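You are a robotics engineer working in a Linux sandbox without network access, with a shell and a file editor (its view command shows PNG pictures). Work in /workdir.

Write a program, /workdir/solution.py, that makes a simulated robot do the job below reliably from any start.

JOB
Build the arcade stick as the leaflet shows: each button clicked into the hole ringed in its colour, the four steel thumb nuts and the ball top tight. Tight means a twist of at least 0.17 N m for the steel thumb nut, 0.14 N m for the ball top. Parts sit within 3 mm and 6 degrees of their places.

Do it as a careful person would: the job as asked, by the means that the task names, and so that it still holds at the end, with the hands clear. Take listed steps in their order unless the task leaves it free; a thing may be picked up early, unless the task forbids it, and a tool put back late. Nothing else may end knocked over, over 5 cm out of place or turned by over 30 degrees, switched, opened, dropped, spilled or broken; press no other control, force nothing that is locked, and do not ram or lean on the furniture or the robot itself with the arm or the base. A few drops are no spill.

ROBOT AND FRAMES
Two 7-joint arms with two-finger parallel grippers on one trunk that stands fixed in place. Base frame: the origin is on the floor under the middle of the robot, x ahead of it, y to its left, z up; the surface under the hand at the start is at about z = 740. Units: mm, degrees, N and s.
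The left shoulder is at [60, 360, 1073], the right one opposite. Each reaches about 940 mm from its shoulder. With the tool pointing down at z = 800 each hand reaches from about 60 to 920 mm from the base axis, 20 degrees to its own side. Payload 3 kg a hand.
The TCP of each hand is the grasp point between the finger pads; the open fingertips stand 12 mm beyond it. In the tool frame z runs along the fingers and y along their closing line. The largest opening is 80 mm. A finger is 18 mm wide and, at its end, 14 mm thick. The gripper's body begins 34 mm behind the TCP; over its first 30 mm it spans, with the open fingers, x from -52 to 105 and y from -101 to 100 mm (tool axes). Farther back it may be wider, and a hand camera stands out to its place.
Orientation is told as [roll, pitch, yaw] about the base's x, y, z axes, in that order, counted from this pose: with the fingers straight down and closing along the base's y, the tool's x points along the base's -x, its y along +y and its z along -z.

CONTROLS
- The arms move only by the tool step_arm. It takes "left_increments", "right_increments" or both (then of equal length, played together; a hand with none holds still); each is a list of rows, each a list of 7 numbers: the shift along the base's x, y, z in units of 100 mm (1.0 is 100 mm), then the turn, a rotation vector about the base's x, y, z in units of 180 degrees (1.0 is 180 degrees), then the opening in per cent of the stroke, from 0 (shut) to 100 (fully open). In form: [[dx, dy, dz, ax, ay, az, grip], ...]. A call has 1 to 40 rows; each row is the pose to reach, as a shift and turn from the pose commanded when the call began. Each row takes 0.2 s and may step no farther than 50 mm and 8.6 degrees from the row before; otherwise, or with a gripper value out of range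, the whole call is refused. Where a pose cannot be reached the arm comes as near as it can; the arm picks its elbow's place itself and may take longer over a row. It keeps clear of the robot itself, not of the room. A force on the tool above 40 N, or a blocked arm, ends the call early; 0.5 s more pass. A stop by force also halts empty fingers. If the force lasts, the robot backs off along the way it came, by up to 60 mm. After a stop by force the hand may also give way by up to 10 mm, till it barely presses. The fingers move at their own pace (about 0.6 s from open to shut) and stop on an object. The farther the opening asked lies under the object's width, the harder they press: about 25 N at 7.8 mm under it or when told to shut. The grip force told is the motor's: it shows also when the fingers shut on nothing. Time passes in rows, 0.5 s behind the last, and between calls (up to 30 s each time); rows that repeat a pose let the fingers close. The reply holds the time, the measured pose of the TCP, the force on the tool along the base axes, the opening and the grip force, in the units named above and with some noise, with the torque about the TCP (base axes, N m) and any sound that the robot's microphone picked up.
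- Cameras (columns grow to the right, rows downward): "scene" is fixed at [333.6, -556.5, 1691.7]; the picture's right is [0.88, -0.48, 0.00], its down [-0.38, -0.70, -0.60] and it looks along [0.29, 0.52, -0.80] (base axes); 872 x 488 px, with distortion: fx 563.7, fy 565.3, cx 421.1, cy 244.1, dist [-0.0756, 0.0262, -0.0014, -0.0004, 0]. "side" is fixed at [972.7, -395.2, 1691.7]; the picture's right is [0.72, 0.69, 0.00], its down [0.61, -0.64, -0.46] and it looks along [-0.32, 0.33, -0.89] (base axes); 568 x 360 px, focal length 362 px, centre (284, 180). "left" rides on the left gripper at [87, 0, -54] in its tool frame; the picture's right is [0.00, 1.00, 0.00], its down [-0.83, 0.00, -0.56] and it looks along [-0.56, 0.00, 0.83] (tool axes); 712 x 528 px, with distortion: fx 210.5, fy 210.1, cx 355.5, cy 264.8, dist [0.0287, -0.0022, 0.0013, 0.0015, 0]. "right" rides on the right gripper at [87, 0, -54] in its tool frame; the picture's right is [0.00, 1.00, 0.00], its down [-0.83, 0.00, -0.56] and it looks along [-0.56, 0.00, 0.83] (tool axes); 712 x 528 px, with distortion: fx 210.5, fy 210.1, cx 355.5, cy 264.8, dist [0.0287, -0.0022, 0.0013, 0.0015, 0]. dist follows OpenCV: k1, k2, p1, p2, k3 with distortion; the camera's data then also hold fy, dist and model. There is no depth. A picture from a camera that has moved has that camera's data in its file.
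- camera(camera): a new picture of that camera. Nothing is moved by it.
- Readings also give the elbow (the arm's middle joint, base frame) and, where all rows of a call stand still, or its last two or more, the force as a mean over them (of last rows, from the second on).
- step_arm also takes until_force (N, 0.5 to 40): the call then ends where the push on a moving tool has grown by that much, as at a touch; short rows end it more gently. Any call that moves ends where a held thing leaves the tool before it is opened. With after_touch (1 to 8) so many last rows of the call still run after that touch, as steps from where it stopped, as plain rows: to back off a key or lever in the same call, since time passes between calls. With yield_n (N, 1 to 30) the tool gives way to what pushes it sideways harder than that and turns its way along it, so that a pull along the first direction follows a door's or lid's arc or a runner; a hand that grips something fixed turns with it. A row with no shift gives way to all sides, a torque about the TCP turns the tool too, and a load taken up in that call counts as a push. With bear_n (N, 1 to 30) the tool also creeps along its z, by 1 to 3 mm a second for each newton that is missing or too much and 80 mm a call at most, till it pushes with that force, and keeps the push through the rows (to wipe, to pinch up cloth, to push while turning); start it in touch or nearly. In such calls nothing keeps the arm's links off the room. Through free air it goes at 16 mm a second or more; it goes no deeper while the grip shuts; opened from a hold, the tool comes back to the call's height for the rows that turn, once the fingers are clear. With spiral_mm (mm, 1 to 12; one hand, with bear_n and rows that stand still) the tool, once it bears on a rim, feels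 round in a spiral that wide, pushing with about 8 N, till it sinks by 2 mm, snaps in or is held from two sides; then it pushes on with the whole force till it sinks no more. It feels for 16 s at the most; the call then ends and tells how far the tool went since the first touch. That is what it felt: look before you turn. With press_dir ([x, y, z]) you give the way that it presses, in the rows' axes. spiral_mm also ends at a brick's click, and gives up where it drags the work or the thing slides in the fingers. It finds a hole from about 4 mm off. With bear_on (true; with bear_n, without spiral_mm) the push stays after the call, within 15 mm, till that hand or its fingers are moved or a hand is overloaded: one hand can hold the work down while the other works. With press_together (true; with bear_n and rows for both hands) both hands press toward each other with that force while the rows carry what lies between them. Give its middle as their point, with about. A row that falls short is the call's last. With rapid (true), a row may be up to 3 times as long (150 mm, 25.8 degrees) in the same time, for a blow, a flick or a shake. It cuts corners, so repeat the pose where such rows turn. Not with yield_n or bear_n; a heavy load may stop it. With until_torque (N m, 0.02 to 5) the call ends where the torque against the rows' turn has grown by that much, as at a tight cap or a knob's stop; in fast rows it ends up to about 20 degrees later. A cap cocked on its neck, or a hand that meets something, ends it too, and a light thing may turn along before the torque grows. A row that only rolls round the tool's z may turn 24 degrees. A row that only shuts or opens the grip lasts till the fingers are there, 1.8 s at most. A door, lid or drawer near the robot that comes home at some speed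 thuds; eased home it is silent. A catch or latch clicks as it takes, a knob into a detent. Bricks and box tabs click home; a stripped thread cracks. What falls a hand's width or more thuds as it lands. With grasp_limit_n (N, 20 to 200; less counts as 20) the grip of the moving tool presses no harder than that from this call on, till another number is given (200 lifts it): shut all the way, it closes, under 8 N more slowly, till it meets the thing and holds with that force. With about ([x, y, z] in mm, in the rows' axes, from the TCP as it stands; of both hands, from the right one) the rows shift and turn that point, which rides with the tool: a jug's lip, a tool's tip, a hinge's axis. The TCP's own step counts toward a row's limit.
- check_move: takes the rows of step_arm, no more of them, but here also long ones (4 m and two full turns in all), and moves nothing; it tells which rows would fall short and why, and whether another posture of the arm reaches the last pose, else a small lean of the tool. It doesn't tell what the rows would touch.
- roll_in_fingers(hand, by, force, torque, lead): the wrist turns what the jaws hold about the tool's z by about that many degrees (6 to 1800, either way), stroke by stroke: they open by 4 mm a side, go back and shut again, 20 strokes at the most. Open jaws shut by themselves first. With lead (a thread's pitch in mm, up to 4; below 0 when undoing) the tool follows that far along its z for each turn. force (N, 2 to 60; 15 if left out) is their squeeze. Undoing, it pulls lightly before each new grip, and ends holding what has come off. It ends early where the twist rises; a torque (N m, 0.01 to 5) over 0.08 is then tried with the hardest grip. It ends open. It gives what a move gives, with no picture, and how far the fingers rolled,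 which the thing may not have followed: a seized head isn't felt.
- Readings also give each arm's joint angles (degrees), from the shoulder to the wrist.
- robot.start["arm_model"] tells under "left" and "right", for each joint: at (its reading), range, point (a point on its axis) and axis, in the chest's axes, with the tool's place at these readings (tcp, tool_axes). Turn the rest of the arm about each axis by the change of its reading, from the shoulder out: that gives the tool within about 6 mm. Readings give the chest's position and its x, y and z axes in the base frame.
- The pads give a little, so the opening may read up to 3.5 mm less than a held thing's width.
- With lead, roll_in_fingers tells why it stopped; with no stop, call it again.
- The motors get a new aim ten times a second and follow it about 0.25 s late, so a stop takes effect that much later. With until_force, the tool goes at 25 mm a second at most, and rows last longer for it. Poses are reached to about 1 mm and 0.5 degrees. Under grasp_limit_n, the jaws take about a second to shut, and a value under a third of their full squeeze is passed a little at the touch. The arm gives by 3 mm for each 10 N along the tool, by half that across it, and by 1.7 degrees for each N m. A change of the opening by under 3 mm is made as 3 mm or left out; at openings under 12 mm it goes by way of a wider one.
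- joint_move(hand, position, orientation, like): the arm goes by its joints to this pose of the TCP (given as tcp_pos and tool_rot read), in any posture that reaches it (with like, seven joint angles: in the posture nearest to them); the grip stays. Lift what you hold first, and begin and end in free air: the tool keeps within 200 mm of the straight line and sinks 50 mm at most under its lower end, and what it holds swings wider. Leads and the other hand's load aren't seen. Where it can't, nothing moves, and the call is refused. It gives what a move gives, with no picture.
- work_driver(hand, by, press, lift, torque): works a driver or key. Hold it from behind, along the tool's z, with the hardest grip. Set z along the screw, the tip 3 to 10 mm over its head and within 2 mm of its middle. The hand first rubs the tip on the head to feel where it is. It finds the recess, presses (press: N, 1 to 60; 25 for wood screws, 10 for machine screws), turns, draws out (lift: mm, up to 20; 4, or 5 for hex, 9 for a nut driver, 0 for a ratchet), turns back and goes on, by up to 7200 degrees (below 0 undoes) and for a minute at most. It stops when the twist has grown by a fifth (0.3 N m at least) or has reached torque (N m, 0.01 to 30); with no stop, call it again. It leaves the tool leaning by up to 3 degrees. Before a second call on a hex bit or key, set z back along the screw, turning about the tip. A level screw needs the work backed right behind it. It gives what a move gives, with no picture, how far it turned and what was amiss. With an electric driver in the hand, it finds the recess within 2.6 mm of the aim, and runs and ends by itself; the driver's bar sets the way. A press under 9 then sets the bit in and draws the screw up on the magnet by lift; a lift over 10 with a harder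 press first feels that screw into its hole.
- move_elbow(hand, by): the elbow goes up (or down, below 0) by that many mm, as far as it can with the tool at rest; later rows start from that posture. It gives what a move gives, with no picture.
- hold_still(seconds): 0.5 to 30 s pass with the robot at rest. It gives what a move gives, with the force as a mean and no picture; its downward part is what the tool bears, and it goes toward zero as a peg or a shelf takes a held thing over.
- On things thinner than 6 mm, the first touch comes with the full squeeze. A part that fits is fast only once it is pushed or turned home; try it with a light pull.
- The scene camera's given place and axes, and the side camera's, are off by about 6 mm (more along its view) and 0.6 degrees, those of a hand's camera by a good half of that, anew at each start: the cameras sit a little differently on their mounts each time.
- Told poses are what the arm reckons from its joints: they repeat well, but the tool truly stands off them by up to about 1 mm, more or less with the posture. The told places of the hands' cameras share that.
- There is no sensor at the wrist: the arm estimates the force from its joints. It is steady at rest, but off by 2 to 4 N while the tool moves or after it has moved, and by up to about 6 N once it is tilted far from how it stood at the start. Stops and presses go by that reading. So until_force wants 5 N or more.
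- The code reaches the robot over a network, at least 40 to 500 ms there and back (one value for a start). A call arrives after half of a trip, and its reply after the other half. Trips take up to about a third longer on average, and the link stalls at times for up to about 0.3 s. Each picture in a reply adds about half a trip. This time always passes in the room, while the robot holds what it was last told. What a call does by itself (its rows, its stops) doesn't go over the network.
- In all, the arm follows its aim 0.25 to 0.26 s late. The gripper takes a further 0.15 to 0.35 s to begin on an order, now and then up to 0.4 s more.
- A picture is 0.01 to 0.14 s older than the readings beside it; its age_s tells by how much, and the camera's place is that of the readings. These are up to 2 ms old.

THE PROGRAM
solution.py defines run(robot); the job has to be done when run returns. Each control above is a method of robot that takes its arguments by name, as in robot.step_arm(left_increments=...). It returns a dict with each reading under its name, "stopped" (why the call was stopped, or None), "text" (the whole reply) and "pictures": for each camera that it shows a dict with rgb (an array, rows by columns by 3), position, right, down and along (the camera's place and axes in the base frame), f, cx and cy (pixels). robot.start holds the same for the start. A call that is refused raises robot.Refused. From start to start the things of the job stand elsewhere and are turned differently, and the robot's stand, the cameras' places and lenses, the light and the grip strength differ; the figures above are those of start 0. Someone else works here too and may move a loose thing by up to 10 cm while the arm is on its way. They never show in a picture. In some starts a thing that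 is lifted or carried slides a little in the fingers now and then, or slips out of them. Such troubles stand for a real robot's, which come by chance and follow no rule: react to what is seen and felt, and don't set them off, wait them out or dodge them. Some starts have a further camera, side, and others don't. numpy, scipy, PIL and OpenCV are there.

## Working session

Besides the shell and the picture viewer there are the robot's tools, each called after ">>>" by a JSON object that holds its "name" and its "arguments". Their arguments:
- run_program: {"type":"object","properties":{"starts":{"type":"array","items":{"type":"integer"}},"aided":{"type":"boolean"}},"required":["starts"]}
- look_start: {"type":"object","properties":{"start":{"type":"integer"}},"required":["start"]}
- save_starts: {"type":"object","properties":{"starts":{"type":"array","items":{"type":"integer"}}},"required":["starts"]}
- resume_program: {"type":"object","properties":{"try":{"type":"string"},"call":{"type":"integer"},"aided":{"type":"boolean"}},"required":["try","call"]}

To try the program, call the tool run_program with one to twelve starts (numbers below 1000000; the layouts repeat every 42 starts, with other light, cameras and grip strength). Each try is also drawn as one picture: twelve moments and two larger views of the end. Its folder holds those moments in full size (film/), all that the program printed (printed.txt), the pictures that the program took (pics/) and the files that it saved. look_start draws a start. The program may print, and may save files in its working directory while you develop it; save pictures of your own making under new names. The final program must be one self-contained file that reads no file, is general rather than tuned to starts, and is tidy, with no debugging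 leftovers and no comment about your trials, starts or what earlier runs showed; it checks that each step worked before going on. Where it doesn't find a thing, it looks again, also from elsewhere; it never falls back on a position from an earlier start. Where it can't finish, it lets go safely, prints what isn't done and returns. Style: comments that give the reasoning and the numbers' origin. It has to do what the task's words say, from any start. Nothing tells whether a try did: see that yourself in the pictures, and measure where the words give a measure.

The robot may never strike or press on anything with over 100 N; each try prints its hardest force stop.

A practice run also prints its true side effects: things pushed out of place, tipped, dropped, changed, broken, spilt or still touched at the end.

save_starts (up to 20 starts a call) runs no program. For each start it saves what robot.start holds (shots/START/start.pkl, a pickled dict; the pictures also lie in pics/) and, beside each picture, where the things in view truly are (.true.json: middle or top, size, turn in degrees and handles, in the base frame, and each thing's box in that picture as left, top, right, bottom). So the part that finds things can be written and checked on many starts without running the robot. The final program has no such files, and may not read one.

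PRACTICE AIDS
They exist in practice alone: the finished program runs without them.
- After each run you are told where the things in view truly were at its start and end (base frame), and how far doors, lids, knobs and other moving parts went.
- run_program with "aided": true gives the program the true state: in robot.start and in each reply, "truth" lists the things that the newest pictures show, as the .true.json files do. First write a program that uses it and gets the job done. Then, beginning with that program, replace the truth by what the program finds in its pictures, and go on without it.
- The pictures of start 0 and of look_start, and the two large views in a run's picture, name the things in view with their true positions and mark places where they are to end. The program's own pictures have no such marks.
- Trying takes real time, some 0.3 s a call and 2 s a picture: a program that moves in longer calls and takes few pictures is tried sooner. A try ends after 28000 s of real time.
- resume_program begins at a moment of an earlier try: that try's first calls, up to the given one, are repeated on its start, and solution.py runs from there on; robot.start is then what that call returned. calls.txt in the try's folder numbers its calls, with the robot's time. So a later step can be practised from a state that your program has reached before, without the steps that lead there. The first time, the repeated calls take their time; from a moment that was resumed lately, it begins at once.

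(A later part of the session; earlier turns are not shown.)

```bash
cd /workdir/dev; cat src/d_find.py
```

```text
# ---------------------------------------------------------------- finding things

CELL = 2.0
MAP_X, MAP_Y = np.arange(200, 1080, CELL), np.arange(-660, 660, CELL)


class Plan:
    """What the views show of level slices over the table, cell by cell."""

    def __init__(self, views):
        self.views, self.slices = views, {}

    def slice(self, height):
        """The colour that each view sees at each cell; beyond 62 degrees from plumb it sees too poorly."""
        if height not in self.slices:
            layers = np.full((len(self.views), len(MAP_X), len(MAP_Y)), UNSEEN, np.uint8)
            cells = grid(MAP_X, MAP_Y, [TABLE_Z + height])
            for layer, view in zip(layers, self.views):
                near = np.linalg.norm(cells[:, :2] - view.eye[:2], axis=1) < 1.9 * (view.eye[2] - TABLE_Z - height)
                layer.ravel()[near] = view.colours_at(cells[near])
            self.slices[height] = layers
        return self.slices[height]

    def share(self, colours, heights):
        """Per cell, the share of sightings with one of these colours; a body fills all its heights."""
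        shares = []
        for height in heights:
            layers = self.slice(height)
            shares.append(np.isin(layers, colours).sum(0) / np.maximum((layers != UNSEEN).sum(0), 1))
        return np.min(shares, axis=0).astype(np.float32)


def spots(share, ground, length, width, count, last_y):
    """The places and yaws at which a rectangle (with no width: a disc) is filled in the map
    share, and has the map ground around it."""
    rim = float(np.clip(0.25 * length, 6, 14))
    half = int((math.hypot(length, width or 0) / 2 + 1.5 * rim) / CELL)
    x, y = np.meshgrid(*[np.arange(-half, half + 1) * CELL] * 2, indexing="ij")
    best, best_yaw = np.full(share.shape, -1, np.float32), np.zeros(share.shape, np.float32)
    for yaw in np.arange(0, 180, min(15.0, 900 / length)) if width else [0.0]:
        cos, sin = math.cos(math.radians(yaw)), math.sin(math.radians(yaw))
        beyond = (np.maximum(np.abs(x * cos + y * sin) - length / 2, np.abs(y * cos - x * sin) - width / 2)
                  if width else np.hypot(x, y) - length / 2)
        inner, outer = beyond < 0, (beyond > CELL) & (beyond < rim)
        match = cv2.filter2D(share, -1, inner / inner.sum()) * (0.1 + cv2.filter2D(ground, -1, outer / outer.sum()))
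        best_yaw[match > best] = yaw
        best = np.maximum(best, match)
    found, best[:, MAP_Y > last_y] = [], -1
    while len(found) < count and best.max() > 0.15:
        i, j = np.unravel_index(best.argmax(), best.shape)
        found.append((MAP_X[i], MAP_Y[j], float(best_yaw[i, j])))
        cv2.circle(best, (int(j), int(i)), int(0.6 * max(width or length, 22) / CELL), -1.0, -1)
    return found


def body_points(part):
    """Points whose hull is the part's coloured body."""
    length, width = part.kind.size
    if width:
        return carry(part.pose, grid([-length / 2, 0, length / 2], [-width / 2, 0, width / 2], part.kind.levels))
    return carry(part.pose, part.shape.cloud)


def best_views(views, part, others=()):
    """Up to three views that see the most of a part from nearest by."""
    points = body_points(part)
    points, ranked = points[::1 + len(points) // 40], []
    for view in views:
        seen = view.sees(points, others).mean()
        if seen > 0.4:
            ranked.append(((np.linalg.norm(view.eye - part.pose[:3, 3]) + gap(view.camera, part.pose)) / seen, view))
    ranked.sort(key=lambda pair: pair[0])
    return [view for cost, view in ranked[:3] if cost < 2 * ranked[0][0]]


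def filling(any_colour, main_colour, part=None):
    """How well a part's colours fill a patch, from their shares of it; the main one has to make up 40 %.
    Of a pale part that lies on its side on the table, about half mirrors the table."""
    mirrors = part and part.kind.colours[0] == PALE and 45 < tilt_of(part.pose) < 135 and part.middle[2] < TABLE_Z + 35
    return np.minimum((1.8 if mirrors else 1) * np.minimum(any_colour, 2.5 * main_colour), 1)


def colour_match(part, view, others):
    """How well the part's colour fills its outline in a view and ends there, from 0 to 1."""
    pixels = np.clip(view.project(body_points(part)), -2000, 2000)
    outside = np.ones(view.colours.shape, np.uint8)
    cv2.fillConvexPoly(outside, cv2.convexHull(np.round(16 * pixels).astype(np.int32)), 0, shift=4)
    away, depth = cv2.distanceTransform(outside, cv2.DIST_L2, 3), np.linalg.norm(part.pose[:3, 3] - view.eye)

    def colours_in(mask):
        rows, columns = (indices[::1 + mask.sum() // 1000] for indices in np.nonzero(mask))
        if others and len(rows):
            seen = view.sees(view.eye + depth * view.rays(np.stack([columns, rows], 1)), others)
            rows, columns = rows[seen], columns[seen]
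        return view.colours[rows, columns]

    body = colours_in((cv2.dilate(outside, np.ones((3, 3))) == 0) & (view.colours != UNSEEN))
    around = colours_in((away > 2) & (away < 5) & (view.colours != UNSEEN))
    if len(body) < 12 or len(around) < 12:
        return 0.0
    main = part.kind.colours[0]
    filled = filling(np.isin(body, part.kind.colours).mean(), np.mean(body == main), part)
    blends_in = any(other.kind in FLOORS and other.kind.colours[0] == main and other.covers(part.middle) for other in others)
    return float(filled * (0.75 if blends_in else 1 - 0.6 * np.mean(around == main)))


def board_merit(views):
    """A function that rates poses of the board by the blue on it and beside it. Seen from the
    front its two sockets are not blue; its back is blue all over."""
    face, rim = grid(span(-37, 37, 7), span(-15, 15, 7), [1.7]), rectangle(-42, 42, -20, 20, 1.7)[0]
    sockets = np.concatenate([grid(span(-18, 18, 6), [-12.5], [10]), grid([13, 19], [5, 13], [12])])
    bare = np.min([solid.distance(face) for solid in BOARD.shape.solids[1:]], axis=0) > 2
    points, beside = np.concatenate([face, rim, sockets]), np.full(len(rim), -1 / len(rim))
    front = np.concatenate([bare / bare.sum(), beside, np.full(len(sockets), -0.4 / len(sockets))])
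    back = np.concatenate([np.full(len(face), 1 / len(face)), beside, np.zeros(len(sockets))])
    maps = [cv2.GaussianBlur((view.colours == BLUE).astype(np.float32), (0, 0), 1.0) for view in views]

    def merit(turns, places):
        moved, total = points @ turns.transpose(0, 2, 1) + places[:, None], 0
        for view, blue in zip(views, maps):
            facing = np.sum((view.eye - places) * turns[:, :, 2], axis=1, keepdims=True) > 0
            total += np.sum(view.sample(view.project(moved), blue) * np.where(facing, front, back), axis=1)
        return total
    return merit


def board_pose(place, views, fallen):
    """On the tray's rails the board lies any way round and askew by up to 35 degrees; after a fall
    it may lie anyhow. From each first guess, a cloud of random poses is drawn in on its best."""
    merit, chance, found = board_merit(views), np.random.default_rng(0), []
    rolls, askew, loose = (range(0, 360, 60), 180, 2) if fallen else ([0], 35, 1)
    for yaw, roll in itertools.product(range(0, 360, 45), rolls):
        middle, spread = np.array([*place, yaw, 0, roll]), np.diag([12.0, 12, 5 * loose, 15, 13 * loose, 13 * loose]) ** 2
        for _ in range(12):
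            tries = chance.multivariate_normal(middle, spread, 400)
            tries[:, 4:] = np.clip(tries[:, 4:], [-askew, roll - askew], [askew, roll + askew])
            merits = merit(Rotation.from_euler("ZYX", tries[:, 3:], degrees=True).as_matrix(), tries[:, :3])
            best = tries[np.argsort(-merits)[:50]]
            middle, spread = best.mean(0), 1.3 * np.cov(best.T)
        found.append((merits.max(), *middle))
    _, x, y, z, yaw, pitch, roll = max(found)
    return upright(x, y, z, yaw) @ turn(0, pitch, 0) @ turn(roll, 0, 0)


def examine(kind, pose, views, reach=6.0, others=()):
    """Fits a kind of part near a pose, and scores how much it looks like one."""
    views = best_views(views, Part(kind, pose), others)
    if not views:
        return Part(kind, pose, 0.0, 0.0)
    toppled = tilt_of(pose) > 10 and kind is not BALL
    tilts = (toppled or kind in (BOARD, WASHER)) and len(views) > 1     # these two may lie askew on the tray
    spread = (reach, reach, 8, 15, 15) if tilts else (reach, reach, 0.5, 0.1, 0.1)
    spread += (8 if kind.size[1] or toppled else 0,)
    pose = slide(kind.shape, pose, views, reach, others)
    if kind.size[1] or tilts:
        pose, _ = fit(kind.shape, pose, views, spread, 14 if toppled and kind is LEVER else 8, others)
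    if kind is BOARD:       # its outline is the same after a half turn, its sockets are not
        both = np.array([pose, pose @ turn(0, 0, 180)])
        pose = both[board_merit(views)(both[:, :3, :3], both[:, :3, 3]).argmax()]
    part = Part(kind, fit(kind.shape, pose, views, spread, 3, others)[0])
    # The arm's own errors keep the views from agreeing to a pixel, so each is scored with some slack.
    part.edges = np.median([fit(kind.shape, part.pose, [view], (0.7, 0.7, 0.7, 0.3, 0.3, 0.3), 2, others)[1] for view in views])
    part.score = part.edges * np.median([colour_match(part, view, others) for view in views])
    return part


def last_y(known):
    """Beyond the panel's place, to the case's left, stands other people's work with boards of its own."""
    return next((part.pose[1, 3] + 430 for part in known if part.kind is CASE), math.inf)


def board_guesses(plan, known, fallen):
    heights = (*BOARD.feet, 25, 35, 45) if fallen else BOARD.feet
    blue = np.max([plan.share((BLUE,), [height]) for height in heights], axis=0)
    for x, y, _ in spots(blue, np.ones_like(blue), 70, 0, 3 + fallen, last_y(known)):   # two may be the blue buttons
        place = x, y, TABLE_Z + (22 if fallen else 12)
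        views = best_views(plan.views, Part(BOARD, upright(*place)), [] if fallen else known)
        if views:
            yield board_pose(place, views, fallen)


def guesses(kind, plan, known):
    """Poses at which the plan has the colours and size of this kind of part, standing as it was laid out."""
    if kind is BOARD:
        yield from board_guesses(plan, known, False)
        return
    if kind is WASHER:      # on its peg it may hang at a slant, and half under the board
        for tray, yaw in itertools.product([part for part in known if part.kind is TRAY], range(0, 360, 90)):
            yield tray.pose @ upright(*WASHER_PEG, yaw) @ shift(0, 0, -4) @ turn(15, 0, 0)
    for foot in kind.feet:
        levels = [foot + level for level in kind.levels]
        nearby = cv2.blur(plan.share(kind.colours[:1], levels[-1:]), (int(kind.size[0] / 8),) * 2)
        share = np.minimum(plan.share(kind.colours, levels), 3 * nearby)
        ground = np.max([plan.share((TABLE, WOOD)[:1 if kind is TRAY else 2], [level]) for level in levels], axis=0)
        for x, y, yaw in spots(share, ground, *kind.size, kind.count + (2 if kind.size[1] else 8), last_y(known)):
            pose = upright(x, y, TABLE_Z + foot, yaw)
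            yield pose
            if kind in (CASE, PANEL, TRAY):
                yield pose @ turn(0, 0, 180)


def likely_tiles(kind, plan, known):
    """The tiles of 20 mm that show a kind's colour over their floor, with that floor's height."""
    @functools.cache
    def shows(height):
        shares = (cv2.blur(plan.share(colours, [height]), (4, 4)) for colours in (kind.colours, kind.colours[:1]))
        return cv2.dilate(filling(*shares), np.ones((10, 10)))

    near_table = cv2.blur(plan.share((TABLE, WOOD), [0]), (40, 40)) > 0.3
    levels = kind.levels + (0.8 * kind.size[0],) * (len(kind.tilts) > 1)    # the last is for when it lies on its side
    for i, j in grid(np.arange(0, len(MAP_X), 10), np.arange(0, len(MAP_Y), 10)):
        x, y, floor = MAP_X[i], MAP_Y[j], floor_under(known, MAP_X[i], MAP_Y[j])
        heights = [2 * round((floor - TABLE_Z + level) / 2) for level in levels]
        if (near_table[i, j] or floor > TABLE_Z) and y < last_y(known) and max(shows(z)[i, j] for z in heights) > 0.7:
            yield x, y, floor


def fallen_guesses(kind, plan, known):
    """Poses of a part that has fallen. On the panel a pale one hardly stands out by its colour, so
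    each way that it can lie is slid over all likely tiles, and rated by its edges and its colour.
    The best are kept for each way and each floor."""
    if kind is BOARD:
        return list(board_guesses(plan, known, True))
    lies = [kind.shape.laid(turn(0, 0, yaw) @ turn(tilt, 0, 0)) for tilt in kind.tilts
            for yaw in (range(0, 360, 24) if tilt % 180 else range(0, 90, 15) if kind.size[1] else [0])]
    shifts, tries = grid(span(-10, 10, 1.7), span(-10, 10, 1.7), [0.0]), collections.defaultdict(list)
    body = kind.shape.cloud[::1 + len(kind.shape.cloud) // 30]
    for place in likely_tiles(kind, plan, known):
        screens = [part for part in known if part.kind in (CASE, PANEL)]
        views = best_views(plan.views, Part(kind, shift(*place)), screens)
        for way, lie in enumerate(lies) if len(views) > 1 else []:      # one view alone is easily fooled
            pose = shift(*place) @ lie
            strengths = np.hstack([edge_strengths(kind.shape, pose, view, shifts, across=1.0) for view in views])
            seen = np.array([view.colours_at(carry(pose, body) + shifts[:, None]) for view in views])
            filled = filling(np.isin(seen, kind.colours).mean((0, 2)), (seen == kind.colours[0]).mean((0, 2)), Part(kind, pose))
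            merit = strengths.sum(1) / (strengths.shape[1] + 30) * filled ** 2
            part = Part(kind, shift(*shifts[merit.argmax()]) @ pose, merit.max())
            if not any(coincide(part, other) for other in known):
                tries[way, place[2]].append(part)
    return [part.pose for found in tries.values() for part in sorted(found, key=lambda part: -part.score)[:1 + 20 // len(lies)]]


def is_sunk(part, known):
    """Whether it would reach into the table or the case's floor: the lever's box looks the same upside down."""
    floor = floor_under([other for other in known if other.kind is CASE], *part.middle[:2])
    return carry(part.pose, part.shape.cloud)[:, 2].min() < floor - 5


def turned_about(part, views, known, screens):
    """A part that has come to rest against something may lie at any slant and height. So from where
    its middle was found it is fitted in turns 22.5 degrees apart; gives the ones that fit best."""
    kind, views, fits = part.kind, best_views(views, part, screens), []
    if len(views) < 2:
        return []
    for tilt, roll in itertools.product(span(0, 180, 22.5), span(0, 67.5, 22.5) if kind.size[1] else [0]):
        for yaw in np.linspace(0, 360, max(1, round(16 * math.sin(math.radians(tilt)))), endpoint=False):
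            pose = upright(*part.middle, yaw) @ turn(tilt, 0, 0) @ turn(0, 0, roll) @ shift(*-kind.shape.cloud.mean(0))
            if not is_sunk(Part(kind, shift(0, 0, 10) @ pose), known):
                pose = slide(kind.shape, pose, views, kind.size[0] / 8, screens)
                fits.append(fit(kind.shape, pose, views, (6, 6, 6, 15, 15, 15), kind.size[0] / 4, screens))
    return [pose for pose, _ in sorted(fits, key=lambda pair: -pair[1])[:10]]


def overlaps(part, other):
    """Whether two findings claim the same place. As laid out only the tray and the panel's rest carry
    things, and the board may cover the washer."""
    if {TRAY, PANEL_REST} & {part.kind, other.kind} or {part.kind, other.kind} == {BOARD, WASHER}:
        return False
    return part.covers(other.pose[:3, 3]) or other.covers(part.pose[:3, 3])


def coincide(part, other):
    """Fallen parts may lie on any others but not in them, and what is seen on the leaflet is only a picture."""
    if other.kind is LEAFLET:
        return other.covers(part.middle)
    if other.kind is PANEL and part.kind is WASHER:     # a dark hole in its ring looks much like it
        return np.linalg.norm(carry(inverse(other.pose), part.middle)[:2] - BIG_HOLES, axis=1).min() < 6
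    if other.kind in (*FLOORS, PANEL_REST):
        return False
    nearest = np.linalg.norm(carry(other.pose, other.shape.cloud) - part.middle, axis=1).min()
    apart = (part.middle - other.middle)[:2 if part.kind.colours[0] == other.kind.colours[0] else 3]
    return nearest < 4 or np.linalg.norm(apart) < 15


GOOD_SCORE, POOR_SCORE = 0.4, 0.2


def resembles(part, other):
    return part.kind is other.kind and np.linalg.norm(part.middle - other.middle) < 10 and tilt_of(inverse(other.pose) @ part.pose) < 40


def find_fallen(kind, plan, known, ghosts):
    """All findings of a part that may lie anyhow, the likeliest first. ghosts: earlier ones that have proved false."""
    screens = [part for part in known if part.kind in (CASE, PANEL, BOARD)]

    def belied(part):
        return sum(resembles(part, ghost) for ghost in ghosts)

    def ranked(parts):
        return sorted((part for part in parts if part.score > POOR_SCORE and belied(part) < 3 and not is_sunk(part, known)
                       and not any(coincide(part, other) for other in known)), key=lambda part: -part.score / 2 ** belied(part))

    poses = [*guesses(kind, plan, known), *fallen_guesses(kind, plan, known)]
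    if kind.name.endswith("button"):    # it may have dropped into a hole, down to its catches
        poses += [part.pose @ shift(*hole, PANEL_TOP - 21) for part in known if part.kind is PANEL for hole in BIG_HOLES + SMALL_HOLES]
    found = left = ranked(examine(kind, pose, plan.views, 4 + kind.size[0] / 25, screens) for pose in poses)
    for _ in range(2 if len(kind.tilts) > 1 else 0):    # where the likeliest spots fit poorly, all slants are tried there
        if left and found[0].score < 0.65:
            slanted = [examine(kind, pose, plan.views, 1.2, screens) for pose in turned_about(left[0], plan.views, known, screens)]
            found = ranked(found + [part for part in slanted if part.score > left[0].score + 0.04])     # more freedom fits better anyway
            left = [part for part in left if np.linalg.norm(part.middle - left[0].middle) > kind.size[0]]
    return found


def distinctness(part, findings):
    """A finding counts for less where another kind fits too: from straight above, a button has the ball's outline."""
    return part.score - 0.5 * max((other.score for other in findings if other.kind is not part.kind and overlaps(part, other)), default=0)


def find_parts(views, kinds, known=()):
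    """The best findings of these kinds as they were laid out, no more than the kit has, clear of the known parts."""
    plan, parts = Plan(views), list(known)

    def is_clear(part):
        return not any(overlaps(part, other) for other in parts)

    for group in ([CASE], [PANEL], [TRAY, BOARD], KINDS[4:]):       # first those that hide others
        screens = [part for part in parts if part.kind in (CASE, PANEL, BOARD)]
        findings = [examine(kind, pose, views, 4 + kind.size[0] / 25, screens) for kind in group if kind in kinds
                    for pose in guesses(kind, plan, parts) if is_clear(Part(kind, pose))]
        findings = [part for part in findings if part.score > GOOD_SCORE]
        for part in sorted(findings, key=lambda part: -distinctness(part, findings)):
            if sum(other.kind is part.kind for other in parts) < part.kind.count and is_clear(part):
                parts.append(part)
    return parts[len(known):]


def rolled(ball, yaw, tilt):
    """The pose of the ball with its middle where it is, and its flat turned this far from straight down."""
    return upright(*carry(ball.pose, BALL_MIDDLE * UP), yaw) @ turn(tilt, 0, 0) @ shift(0, 0, -BALL_MIDDLE)


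def find_hole(ball, views):
    """The ball's pose with its hole, 6 mm wide, where the views show a spot darker than all round it; or None."""
    poses = np.array([rolled(ball, yaw, tilt) for tilt in span(48, 180, 4)
                      for yaw in np.linspace(0, 360, 1 + int(90 * math.sin(math.radians(tilt))), endpoint=False)])
    rings = np.array([[carry(pose, circle(0, 0, 0, radius)[0]) for radius in (1.4, 4.6)] for pose in poses])
    merits, weights = [], []
    for view in views:
        inner, outer = view.sample(view.project(rings))[..., 0].transpose(1, 0, 2)
        facing = np.sum(unit(poses[:, :3, 3] - view.eye) * poses[:, :3, 2], axis=1)
        merits.append(1 - inner.mean(1) / (np.percentile(outer, 20, axis=1) + 1))
        weights.append(np.maximum(facing - 0.3, 0) * view.sees(poses[:, :3, 3]))
    merit = np.sum(np.multiply(merits, weights), axis=0) / (np.sum(weights, axis=0) + 0.1)
    return poses[merit.argmax()] if merit.max() > 0.15 else None


def find_leaflet(plan, case):
    """The leaflet faces the robot behind the case and leans back by 25 degrees. Its foot is the
    line with table before it and paper behind it."""
    foot = np.roll(plan.share((TABLE,), [0]), 2, axis=0) * np.roll(plan.share((PALE,), [0]), -2, axis=0)
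    foot = cv2.blur(foot, (int(LEAFLET.size[1] / CELL), 3))
    foot[:, np.abs(MAP_Y - case.pose[1, 3]) > 150] = foot[MAP_X < case.pose[0, 3] + 100] = 0
    i, j = np.unravel_index(foot.argmax(), foot.shape)
    if foot[i, j] < 0.25:
        return None
    pose = shift(MAP_X[i], MAP_Y[j], TABLE_Z) @ turn(0, -65, 0) @ shift(150, 0, 0)
    views = [view for view in plan.views if view.eye[0] > MAP_X[i] - 350]
    return Part(LEAFLET, fit(LEAFLET.shape, slide(LEAFLET.shape, pose, views, 15), views, (3, 3, 0, 0, 0, 0.1))[0])


def calibrate(views, case):
    """The true place of a hand's camera in the tool's frame; its told place is several mm off.

    It is fitted to the finger pads and to the case, which lies level and at one spot in all the
    views. The unknowns: the scene's shift and turn in the tool's frame, the case's shift and
    yaw, and for each view the arm's own error.
    """
    def pads(view):
        bare = view.from_tool()
        bare.fingers = Shape([])
        return pad_shape(view.opening), np.eye(4), bare

    # The fingers have several edges side by side, so all shifts are tried before any is refined.
    shifts = grid(*[span(-12, 12, 1)] * 3)
    best = sum(edge_strengths(*pads(view), shifts, across=1.2).sum(1) for view in views).argmax()
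    mount = shift(*-shifts[best]) @ inverse(views[0].tool) @ views[0].camera
    for view in views:
        view.mount_at(mount)
    near = [view for view in views if gap(view.camera, case) < 260]
    case = slide(CASE.shape, case, near, 16)
    spread = np.array([3, 3, 3, 0.4, 0.4, 0.4, 8, 8, 1, 2] + [0.3, 0.3, 0.3, 0.1, 0.1, 0.1] * len(near))
    moved = 0 * spread
    for reach in (6, 5, 4, 3, 2, 2, 1.5, 1.5):
        blocks = [np.insert(edge_rows(*pads(view), reach, 0), [6] * (len(spread) - 6), 0, axis=1) for view in views]
        for k, view in enumerate(near):
            rows = edge_rows(CASE.shape, inverse(view.tool) @ case, view.from_tool(), reach, 0)
            shifts, turns = rows[:, :3] @ view.tool[:3, :3].T, rows[:, 3:6] @ view.tool[:3, :3].T
            yaws = turns[:, 2] + shifts @ np.cross(UP, (view.tool - case)[:3, 3]) * math.pi / 180
            blocks.append(np.column_stack([rows[:, :6], shifts, yaws, np.kron(np.eye(len(near))[k], rows[:, :6]), rows[:, 6:]]))
        moved[10:] = 0
        step, _ = solve(np.vstack(blocks), spread, moved, reach)
        mount, moved = inverse(nudged(np.eye(4), step[:6])) @ mount, moved + step
        case = nudged(case, np.insert(step[6:10], 3, [0, 0]))
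        for view in views:
            view.mount_at(mount)
    return mount
```

```bash
cd /workdir/dev; cat src/e_arm.py src/f_plan.py
```

```text
# ---------------------------------------------------------------- the arms

class Trouble(Exception):
    """Something did not work out; the text says what was seen or felt."""


class Impasse(Trouble):
    """Another try would not help."""


DOWN = np.diag([-1.0, 1.0, -1.0, 1.0])      # the tool's axes when it points down with yaw 0
REACH = 714.0       # from the shoulder to the wrist, 2 mm short of a stretched arm
LOST = "the held thing left the tool"
YAW_PLAY = 152.0    # the last joint turns 164 degrees either way from its middle


def tool_pose(aim):
    """An aim is x, y, z, the lean about the base's x and y, and a yaw that counts whole turns."""
    return shift(*aim[:3]) @ turn(aim[3], aim[4], 0) @ turn(0, 0, aim[5]) @ DOWN


def raised(pose, height):
    return shift(0, 0, height) @ pose


def at_height(pose, z):
    return raised(pose, z - pose[2, 3])


def is_steep(tool):
    return tilt_of(tool @ DOWN) > 25


def straightened(tool):
    return upright(*tool[:3, 3], yaw_of(tool @ DOWN)) @ DOWN


class Arm:
    def __init__(self, robot, name):
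        self.robot, self.name, self.reply = robot, name, robot.start
        self.side = 1 if name == "left" else -1
        self.shoulder = np.array(robot.start["chest position"]) + [60, 360 * self.side, 0]
        self.aim, self.opening = self.aim_for(self.told()), float(self.read("grip_width"))
        self.mount = self.told_mount = inverse(self.told()) @ camera_pose(robot.start["pictures"][name])
        self.table_tint = None
        self.held = None        # the part in the fingers, with its pose in the tool's frame
        self.held_width = 0.0
        self.heard = ""         # the sounds since this was last cleared

    def read(self, key):
        return np.array(self.reply[f"{self.name}_{key}"], float)

    def told(self):
        pose = shift(*self.read("tcp_pos"))
        pose[:3, :3] = Rotation.from_euler("xyz", self.read("tool_rot"), degrees=True).as_matrix()
        return pose @ DOWN

    @property
    def pose(self):
        return tool_pose(self.aim)

    def to_shoulder(self, pose):
        """From the wrist, across the tool and back along it. The wrist lies 207 behind the TCP and 88 off its axis."""
        x, y, z = (self.shoulder - pose[:3, 3]) @ pose[:3, :3]
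        return math.hypot(x, y) - 88, -z - 207

    def stretch(self, pose):
        return math.hypot(*self.to_shoulder(pose))

    def bend(self, pose):
        """The sixth joint's reading with the elbow up, from the triangle of upper arm (326) and forearm (393)."""
        (across, back), far = self.to_shoulder(pose), min(max(self.stretch(pose), 70), REACH)
        return 78 - math.degrees(math.acos((393 ** 2 + far ** 2 - 326 ** 2) / (2 * 393 * far)) + math.atan2(back, across))

    def twist(self, pose):
        """About how far the last joint is from the middle of its range. The forearm is taken to
        come from the shoulder's side, and to slope down the more the elbow is bent."""
        x, y, _ = (self.shoulder + UP * 2 * max(0, REACH - self.stretch(pose)) - pose[:3, 3]) @ pose[:3, :3]
        return wrap(math.degrees(math.atan2(y, x)) + 45 * self.side)

    def aim_for(self, pose):
        level, (x, y, _) = pose @ DOWN, pose[:3, 3] - self.shoulder
        lean = unit(np.array([-level[1, 2], level[0, 2]])) * tilt_of(level)
        wound = math.degrees(math.atan2(y, x)) - 45 * self.side + self.twist(pose)
        return np.array([*pose[:3, 3], *lean, wound + wrap(yaw_of(level) - wound)])

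    def overreach(self, pose):
        """Below 0 where the arm should get there, and stays clear of where the other one is parked.
        A tool that leans outward straightens the wrist, which then runs into its ends."""
        return max(self.stretch(pose) - REACH, abs(self.twist(pose)) - YAW_PLAY - 8, -250 - pose[1, 3] * self.side,
                   min(tilt_of(pose @ DOWN) - 3, 10 - self.bend(pose)))

    def can_follow(self, poses):
        """Asks the robot, which knows its joints' ends, whether a whole way is in reach."""
        aims = self.rows_to(poses, 40)
        steps = self.steps([(aim, self.opening) for aim in aims[::-1][::1 + len(aims) // 40][::-1]])
        return "every row is in reach" in self.robot.check_move(**steps)["text"]

    def drawn_in(self, pose, reach):
        """The pose, moved back along x until the arm stretches no farther than this."""
        while self.stretch(pose) > reach and pose[0, 3] > 300:
            pose = shift(-4, 0, 0) @ pose
        return pose

    def steps(self, rows):
        back = inverse(self.pose)
        steps = [[*(aim[:3] - self.aim[:3]) / 100, *rotvec_of(tool_pose(aim) @ back) / 180, opening / 0.8]
                 for aim, opening in rows]
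        return {self.name + "_increments": np.array(steps).tolist()}

    def order(self, control, **arguments):
        try:
            self.reply = getattr(self.robot, control)(**arguments)
        except self.robot.Refused as refusal:
            raise Trouble(f"the robot refused: {refusal}") from refusal
        self.heard += f" {self.reply.get('heard', '')}"

    def play(self, rows, **guards):
        """Plays (aim, opening) rows. Gives why they were cut short, or None."""
        for first in range(0, len(rows), 40):
            batch = rows[first:first + 40]
            self.order("step_arm", **self.steps(batch), **guards)
            self.aim, self.opening = batch[-1]
            why = self.reply["stopped"] or ("out of reach" if "out of reach" in self.reply["text"] else "")
            if why:
                self.aim = self.aim_for(self.told())
            if self.held and (LOST in why or self.read("grip_width") < self.held_width / 2):
                name, self.held = self.held.kind.name, None
                raise Trouble(f"the {name} has slipped out of the fingers")
            if why:
                return why
        return None

    def rows_to(self, poses, pace, start=None):
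        """Rows of at most pace mm and 8.4 degrees."""
        rows, start = [], self.aim if start is None else start
        for end in map(self.aim_for, poses):
            way = end - start
            count = math.ceil(max(np.linalg.norm(way[:3]) / pace, (np.linalg.norm(way[3:5]) + abs(way[5])) / 8.4))
            rows += [start + way * (k + 1) / count for k in range(count)]
            start = end
        return rows or [start]

    def glide(self, poses, pace, opening=None, rest=0, **guards):
        """Goes by these poses, and stands still for rest rows. Gives why it was cut short, or None."""
        aims = self.rows_to(poses, pace)
        return self.play([(aim, self.opening if opening is None else opening) for aim in aims + aims[-1:] * rest], **guards)

    def move(self, *poses, opening=None, pace=40.0, rest=0):
        """Goes through free air, where nothing should stop it."""
        why = self.glide(poses, pace, opening, rest)
        if why and LOST in why and len(poses) == 1:     # told late, of a part that was let go on purpose
            self.move(*poses, opening=opening, pace=pace, rest=rest)
        elif why:
            raise Trouble(f"the {self.name} arm was stopped on its way: {why}")

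    def lift_elbow(self):
        """Near the shoulder the elbow swings aside and stays there, till a joint runs out of range.
        While the upper arm leans back, a small swing is enough to wind it up."""
        _, lean, swing = self.read("joint angles")[:3]
        if (45 if lean > 0 else 15) < abs(swing) < 110:
            self.order("move_elbow", hand=self.name, by=200)

    def is_wound_up(self):
        """Passing its upright, the upper arm may go half round between the first and the third joint."""
        return max(np.abs(self.read("joint angles")[[0, 2]])) > 100

    def unwind(self):
        """Takes the posture nearest to the first one; the hand swings wide, so it needs free air."""
        self.order("joint_move", hand=self.name, position=self.read("tcp_pos").tolist(),
                   orientation=self.read("tool_rot").tolist(), like=list(self.robot.start[f"{self.name}_joint angles"]))
        self.aim = self.aim_for(self.told())

    def settle(self, pose):
        """Goes to a pose and makes up for the last tenths of a millimetre, which friction leaves."""
        self.move(pose, pace=10, rest=1)
        if gap(self.told(), pose) > 0.25:
            self.aim[:2] = self.told()[:2, 3]
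            self.move(pose, rest=1)

    def touch(self, pose, force=6.0, pace=1.0):
        """Goes toward a pose till it meets something. Gives how much of the way is left.

        The joints' friction alone sometimes stops it, so a stop counts only when it comes again.
        """
        before = math.inf
        while True:
            why = self.glide([pose], pace, until_force=force)
            left = float((pose[:3, 3] - self.told()[:3, 3]) @ pose[:3, 2])
            if not why or left < 1 or left > before - 0.7:
                return left
            before = left

    def rise(self, z):
        """Goes straight up by feel. Gives False where something holds it back."""
        top = self.drawn_in(at_height(self.pose, z), REACH)
        return z <= self.aim[2] or "force" not in (self.glide([top], 5, until_force=15) or "")

    def grip(self, opening, **limit):
        """Moves the fingers alone, and gives the opening that they come to."""
        self.play([(self.aim, opening)] * 4, **limit)
        return float(self.read("grip_width"))

    def feels_twist(self, twist):
        """Has the robot turn what is between the fingers. Gives whether that took this twist."""
        self.order("roll_in_fingers", hand=self.name, by=60, torque=twist, lead=PITCH, force=25)
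        self.aim, self.opening = self.aim_for(self.told()), float(self.read("grip_width"))
        return "the twist at the wrist rose" in (self.reply["stopped"] or "")

    def look(self):
        picture = self.robot.camera(camera=self.name)["pictures"][self.name]
        tool = camera_pose(picture) @ inverse(self.told_mount)
        view = View(picture, tool, self.mount, float(self.read("grip_width")), self.table_tint)
        self.table_tint = view.table_tint
        return view


# ---------------------------------------------------------------- choosing grasps

ANY_YAW = tuple(range(0, 360, 15))
SOME_LEAN = tuple(range(-20, 21, 5))


@dataclasses.dataclass
class Grip:
    """A way to hold a part that lets it be set in."""
    place: tuple            # the TCP in the part's frame
    width: float            # what the shut fingers read
    opening: float          # the opening to go down with, and to let go
    yaws: tuple = ANY_YAW
    leans: tuple = (0,)     # about the closing line, for reach or room

    def hold(self, yaw, lean):
        """The tool in the part's frame. It leans about a point 5 mm up the pads, and rises
        where a finger's corner would come down on what lies under the part."""
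        x, y, z = self.place
        angle, floor = math.radians(abs(lean)), min(z - TIP, 3)
        pivot = max(z - TIP + 5, floor + 5 * math.cos(angle) + 9 * math.sin(angle))
        return upright(x, y, pivot, yaw) @ turn(0, lean, 0) @ shift(0, 0, TIP - 5) @ DOWN


GRIPS = {
    # The board is too thin for a sure hold, so it is taken by its long connector: at the ends, or at the sides.
    BOARD: [Grip((0, -14.5, 15), 43.2, 54, (90, 270), SOME_LEAN), Grip((-5, -12.5, 15), 6.3, 18, (0, 180), SOME_LEAN)],
    LEVER: [Grip((0, 0, 62), 8.8, 26, leans=SOME_LEAN)],
    # The web between two holes at the panel's middle: off its rest, or off the table.
    PANEL: [Grip((0.85, -5.25, z), 20, 32, (58, 238)) for z in (4, 12.6)],
    NUT: [Grip((0, 0, 13.2), 21.3, 32)],
    # Held by its plunger, a button is pushed home by the fingertips on its flange.
    SMALL_BUTTON: [Grip((0, 0, 37), 18, 25)],
    **{kind: [Grip((0, 0, 37), 23.2, 30)] for kind in BUTTONS.values()},
    SLEEVE: [Grip((0, 0, 32), 12.8, 24, leans=SOME_LEAN)],
    WASHER: [Grip((0, 0, 9), 36.4, 48, leans=SOME_LEAN), Grip((0, 0, 11), 36.4, 48)],   # off its peg, or off a floor
    BALL: [Grip((0, 0, 19.7), 31.9, 44)],
}

# The gripper's rounded body in four steps, the block on its back, the camera in two, and the wrist.
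HAND = [Box(-15, 15, -93, 93, -100, -34), Box(-18, 18, -102, 102, -100, -38), Box(-24, 24, -104, 104, -100, -48),
        Box(-32, 32, -104, 104, -100, -64), Box(-53, 0, -21, 21, -100, -45), Box(74, 98, -16, 16, -100, -49),
        Box(0, 106, -16, 16, -130, -58), Box(-80, 80, -80, 80, -300, -100)]
LEAST_ROOM = 2.0        # twice the usual error of a found part
MOST_DROP = 4.0         # a part may be let go this far over the table, where the fingertips reach below it
BARRED = 100.0          # a cost that no usable grasp comes near


def skyline(parts):
    """The highest point of these parts over every 2 mm cell: all that a hand from above can meet."""
    points = np.concatenate([carry(part.pose, part.shape.cloud) for part in parts])
    points = points[np.argsort(-points[:, 2])]
    return points[np.unique(np.round(points[:, :2] / 2) @ [1, 10000], return_index=True)[1]]


def corners(tool, boxes):
    return carry(tool, np.concatenate([box.corners for box in boxes]))


def lowest(tool, boxes):
    return corners(tool, boxes)[:, 2].min()


def alike(pose, other):
    return gap(pose, other) < 25 and np.linalg.norm(rotvec_of(inverse(other) @ pose)) < 25


def room(tool, opening, obstacles):
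    """The least gap between the gripper and the table or obstacles, up to 25 mm.

    The fingertips may come right down to what lies under them. The body is given 3 mm extra,
    since the things that it passes over are known less well.
    """
    fingers, local = finger_boxes(opening), carry(inverse(tool), obstacles)
    local = local[(local[:, 2] < TIP + 0.3) & (np.abs(local[:, :2]).max(1) < 131)]
    near = local[(np.abs(local[:, 0]) < 34) & (np.abs(local[:, 1]) < opening / 2 + 52)]
    high = local[local[:, 2] < -6]
    return min(*(box.distance(near).min(initial=25) for box in fingers),
               *(box.distance(high).min(initial=28) - 3 for box in HAND),
               lowest(tool, HAND) - TABLE_Z, 10 * (lowest(tool, fingers) - TABLE_Z + 0.5))


def pinch(cloud, tool):
    """What the fingers get hold of when they shut on a cloud of points with the tool about here.

    Gives the tool centred on it, the width, and a flaw that is 0 for a square hold at the
    pads' middle and 3 or more where the thing might squirt out or be missed.
    """
    local = carry(inverse(tool), cloud)
    swept = local[(np.abs(local[:, 0]) < 10.5) & (local[:, 2] > -6.5) & (local[:, 2] < TIP + 1)]
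    sure = swept[(np.abs(swept[:, 0]) < 7.5) & (swept[:, 2] > -3.5) & (swept[:, 2] < TIP - 2.5)]
    if len(sure) < 2 or np.ptp(sure[:, 1]) < 5:
        return tool, 0.0, math.inf
    low, high = sure[:, 1].min(), sure[:, 1].max()
    sides = [sure[np.abs(sure[:, 1] - face) < 1][:, ::2] for face in (low, high)]       # where each pad touches
    askew = np.linalg.norm(sides[0][:, None] - sides[1], axis=2).min() / (high - low)
    astray = max(np.linalg.norm(side.mean(0) - [0, 3]) for side in sides)
    flaw = 8 * askew + (np.ptp(swept[:, 1]) - (high - low)) + (astray / 5) ** 2
    return tool @ shift(0, (low + high) / 2, 0), high - low, flaw


# Which way is up in the tool's frame, for the leans and rolls with which a part may be put down.
UPS = np.array([turn(roll, 0, 0)[:3, :3] @ turn(0, lean, 0)[:3, :3] @ -UP
                for lean in range(-60, 61, 5) for roll in range(-20, 21, 5)])


def best_lie(shape, hold, opening):
    """How a part that is held so is best laid on the plane z = 0, and at what cost. It should
    stand, or fall on its foot when let go; where the hand can't turn that far, it comes nearer to that."""
    ups = np.vstack([UP, UPS @ hold[:3, :3].T])
    floor = (shape.cloud @ ups.T).min(0)
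    body, tips = ((corners(hold, boxes) @ ups.T).min(0) - floor for boxes in (HAND, finger_boxes(opening)))
    tilts, slants = (np.degrees(np.arccos(np.clip(ups @ axis, -1, 1))) for axis in (UP, -hold[:3, 2]))
    costs = (np.where(tilts < shape.steady, 5 * tilts / shape.steady, 10 + tilts / 5) + slants / 20
             + np.maximum(-tips, 0) / 2 + BARRED * ((tips < -MOST_DROP) | (body < 6)))
    best = costs.argmin()
    return shape.laid(turn(*unit(np.cross(ups[best], UP)) * tilts[best])), costs[best]


@dataclasses.dataclass
class Grasp:
    cost: float
    arm: Arm
    part: Part
    hold: np.ndarray        # the tool in the part's frame
    width: float
    opening: float
    mounts: bool            # a Grip; other grasps only take the part to a better spot
    lie: np.ndarray         # how the part is put down, in the frame of its place
    target: np.ndarray = None

    @property
    def tool(self):
        return self.part.pose @ self.hold

    @property
    def standoff(self):
        """How far back along its z the tool has the fingertips 10 mm clear of the part."""
        local = carry(inverse(self.hold), self.part.shape.cloud)
        return TIP + 10 - local[np.abs(local[:, 0]) < 15, 2].min()


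class Planner:
    """Rates ways to take a part by reach and room. shunned: tool poses at which a grasp has failed."""

    def __init__(self, arms, part, others, shunned, way_out=np.eye(4)):
        self.arms, self.part, self.shunned, self.way_out = arms, part, shunned, way_out
        self.obstacles, self.known = skyline(others), {}
        away = np.linalg.norm((self.obstacles - part.middle)[:, :2], axis=1)
        # The hand comes from above and can't get under anything, so what stands close by is filled downward.
        below = np.concatenate([self.obstacles[away < 80] - depth * UP for depth in (12, 25, 37)])
        self.nearby = np.concatenate([self.obstacles[away < 220], below[below[:, 2] > part.middle[2] - 8]])

    def cost(self, arm, tool, opening, obstacles):
        """Under BARRED where the pose will do; beyond that it still tells how much is amiss."""
        amiss = arm.overreach(tool)
        if amiss > 12:
            return math.inf
        space, stretch, twist = room(tool, opening, obstacles), arm.stretch(tool), abs(arm.twist(tool))
        amiss = max(amiss, 0) + max(LEAST_ROOM - space, 0)
        return (10 / max(space, LEAST_ROOM) + max(0, stretch - 660) / 30 + 0.3 * (twist / YAW_PLAY) ** 4
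                + max(0, twist - 135) / 10 + (BARRED + amiss) * (amiss > 0))

    def rated(self, arm, hold, width, opening, extra, lie=None):
        tool = self.part.pose @ hold
        cost = self.cost(arm, tool, opening, self.nearby) + extra + 3 * sum(alike(tool, bad) for bad in self.shunned)
        if cost < BARRED and gap(self.way_out, np.eye(4)) > 0:
            cost += self.cost(arm, self.way_out @ tool, width + 2, self.nearby)
        return Grasp(cost, arm, self.part, hold, width, opening, lie is None, np.eye(4) if lie is None else lie)

    def grips(self):
        for (rank, grip), arm in itertools.product(enumerate(GRIPS[self.part.kind]), self.arms):
            for yaw, lean in itertools.product(grip.yaws, grip.leans):
                yield self.rated(arm, grip.hold(yaw, lean), grip.width, grip.opening, rank + abs(lean) / 6)

    def pinches(self):
        """Any hold will do to set a part aside. Holds are drawn at random, and the best are varied.

        A hold is the pads' middle, and the hand's yaw, its lean about the closing line and its roll.
        """
        chance, cloud = np.random.default_rng(len(self.shunned)), carry(self.part.pose, self.part.shape.cloud)
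        back, tried = inverse(self.part.pose), []

        def rate(draw):
            tool = upright(*draw[:4]) @ turn(0, draw[4], 0) @ turn(draw[5], 0, 0) @ shift(0, 0, 3) @ DOWN
            arms = [arm for arm in self.arms if arm.overreach(tool) < 30]
            tool, width, flaw = pinch(cloud, tool) if arms else (tool, 0, math.inf)
            if flaw < 8 and width < 68:
                lie, extra = best_lie(self.part.shape, back @ tool, round(width + 9))
                extra += (flaw + BARRED * (flaw > 3) + abs(draw[4]) / 20 + abs(draw[5]) / 6
                          + np.linalg.norm(tool[:2, 3] - cloud[:, :2].mean(0)) / 25)
                tried.extend((self.rated(arm, back @ tool, width - 0.8, round(width + 9), extra, lie), draw) for arm in arms)

        for _ in range(5000):
            rate(np.array([*chance.choice(cloud) + chance.normal(0, 2, 3), chance.uniform(0, 360),
                           chance.uniform(-50, 55), chance.normal(0, 12)]))
        for scale in (1, 1, 0.7, 0.7, 0.4, 0.4):
            for _, draw in sorted(tried, key=lambda pair: pair[0].cost)[:40] * 6:
                rate(draw + scale * chance.normal(0, [2, 2, 1.5, 6, 5, 4]))
        return [grasp for grasp, _ in tried]

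    def errands(self, grasps, places):
        """The best of these grasps, each with the two targets that suit its arm best."""
        for grasp in sorted(grasps, key=lambda grasp: grasp.cost)[:80]:
            # A part that is set aside has to end otherwise than it lay, or nothing is gained.
            targets = [target for target in (place @ grasp.lie for place in places)
                       if grasp.cost < BARRED and (grasp.mounts or not alike(target, self.part.pose))]
            for more, k in sorted((self.end_cost(grasp, target @ grasp.hold), k) for k, target in enumerate(targets))[:2]:
                if more < BARRED:
                    yield dataclasses.replace(grasp, cost=grasp.cost + more, target=targets[k])

    def end_cost(self, grasp, tool):
        drop = min(MOST_DROP, max(0, TABLE_Z - lowest(tool, finger_boxes(grasp.opening))))
        key = grasp.arm.name, grasp.opening, (np.round(tool, 2) + 0.0).tobytes()
            self.known[key] = self.cost(grasp.arm, raised(tool, drop), grasp.opening, self.obstacles) + drop / 2

    def has_way(self, grasp):
        """Whether the hand also has room on its way down to the part, up with it and down to the target."""
        ways = [grasp.tool @ shift(0, 0, -grasp.standoff * share) for share in (0.5, 1)]
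        ways += [raised(end, z) for end in (ways[1], self.way_out @ grasp.tool, grasp.target @ grasp.hold) for z in (12, 25, 50)]
        return all(room(tool, grasp.opening, self.obstacles) >= LEAST_ROOM for tool in ways)
```

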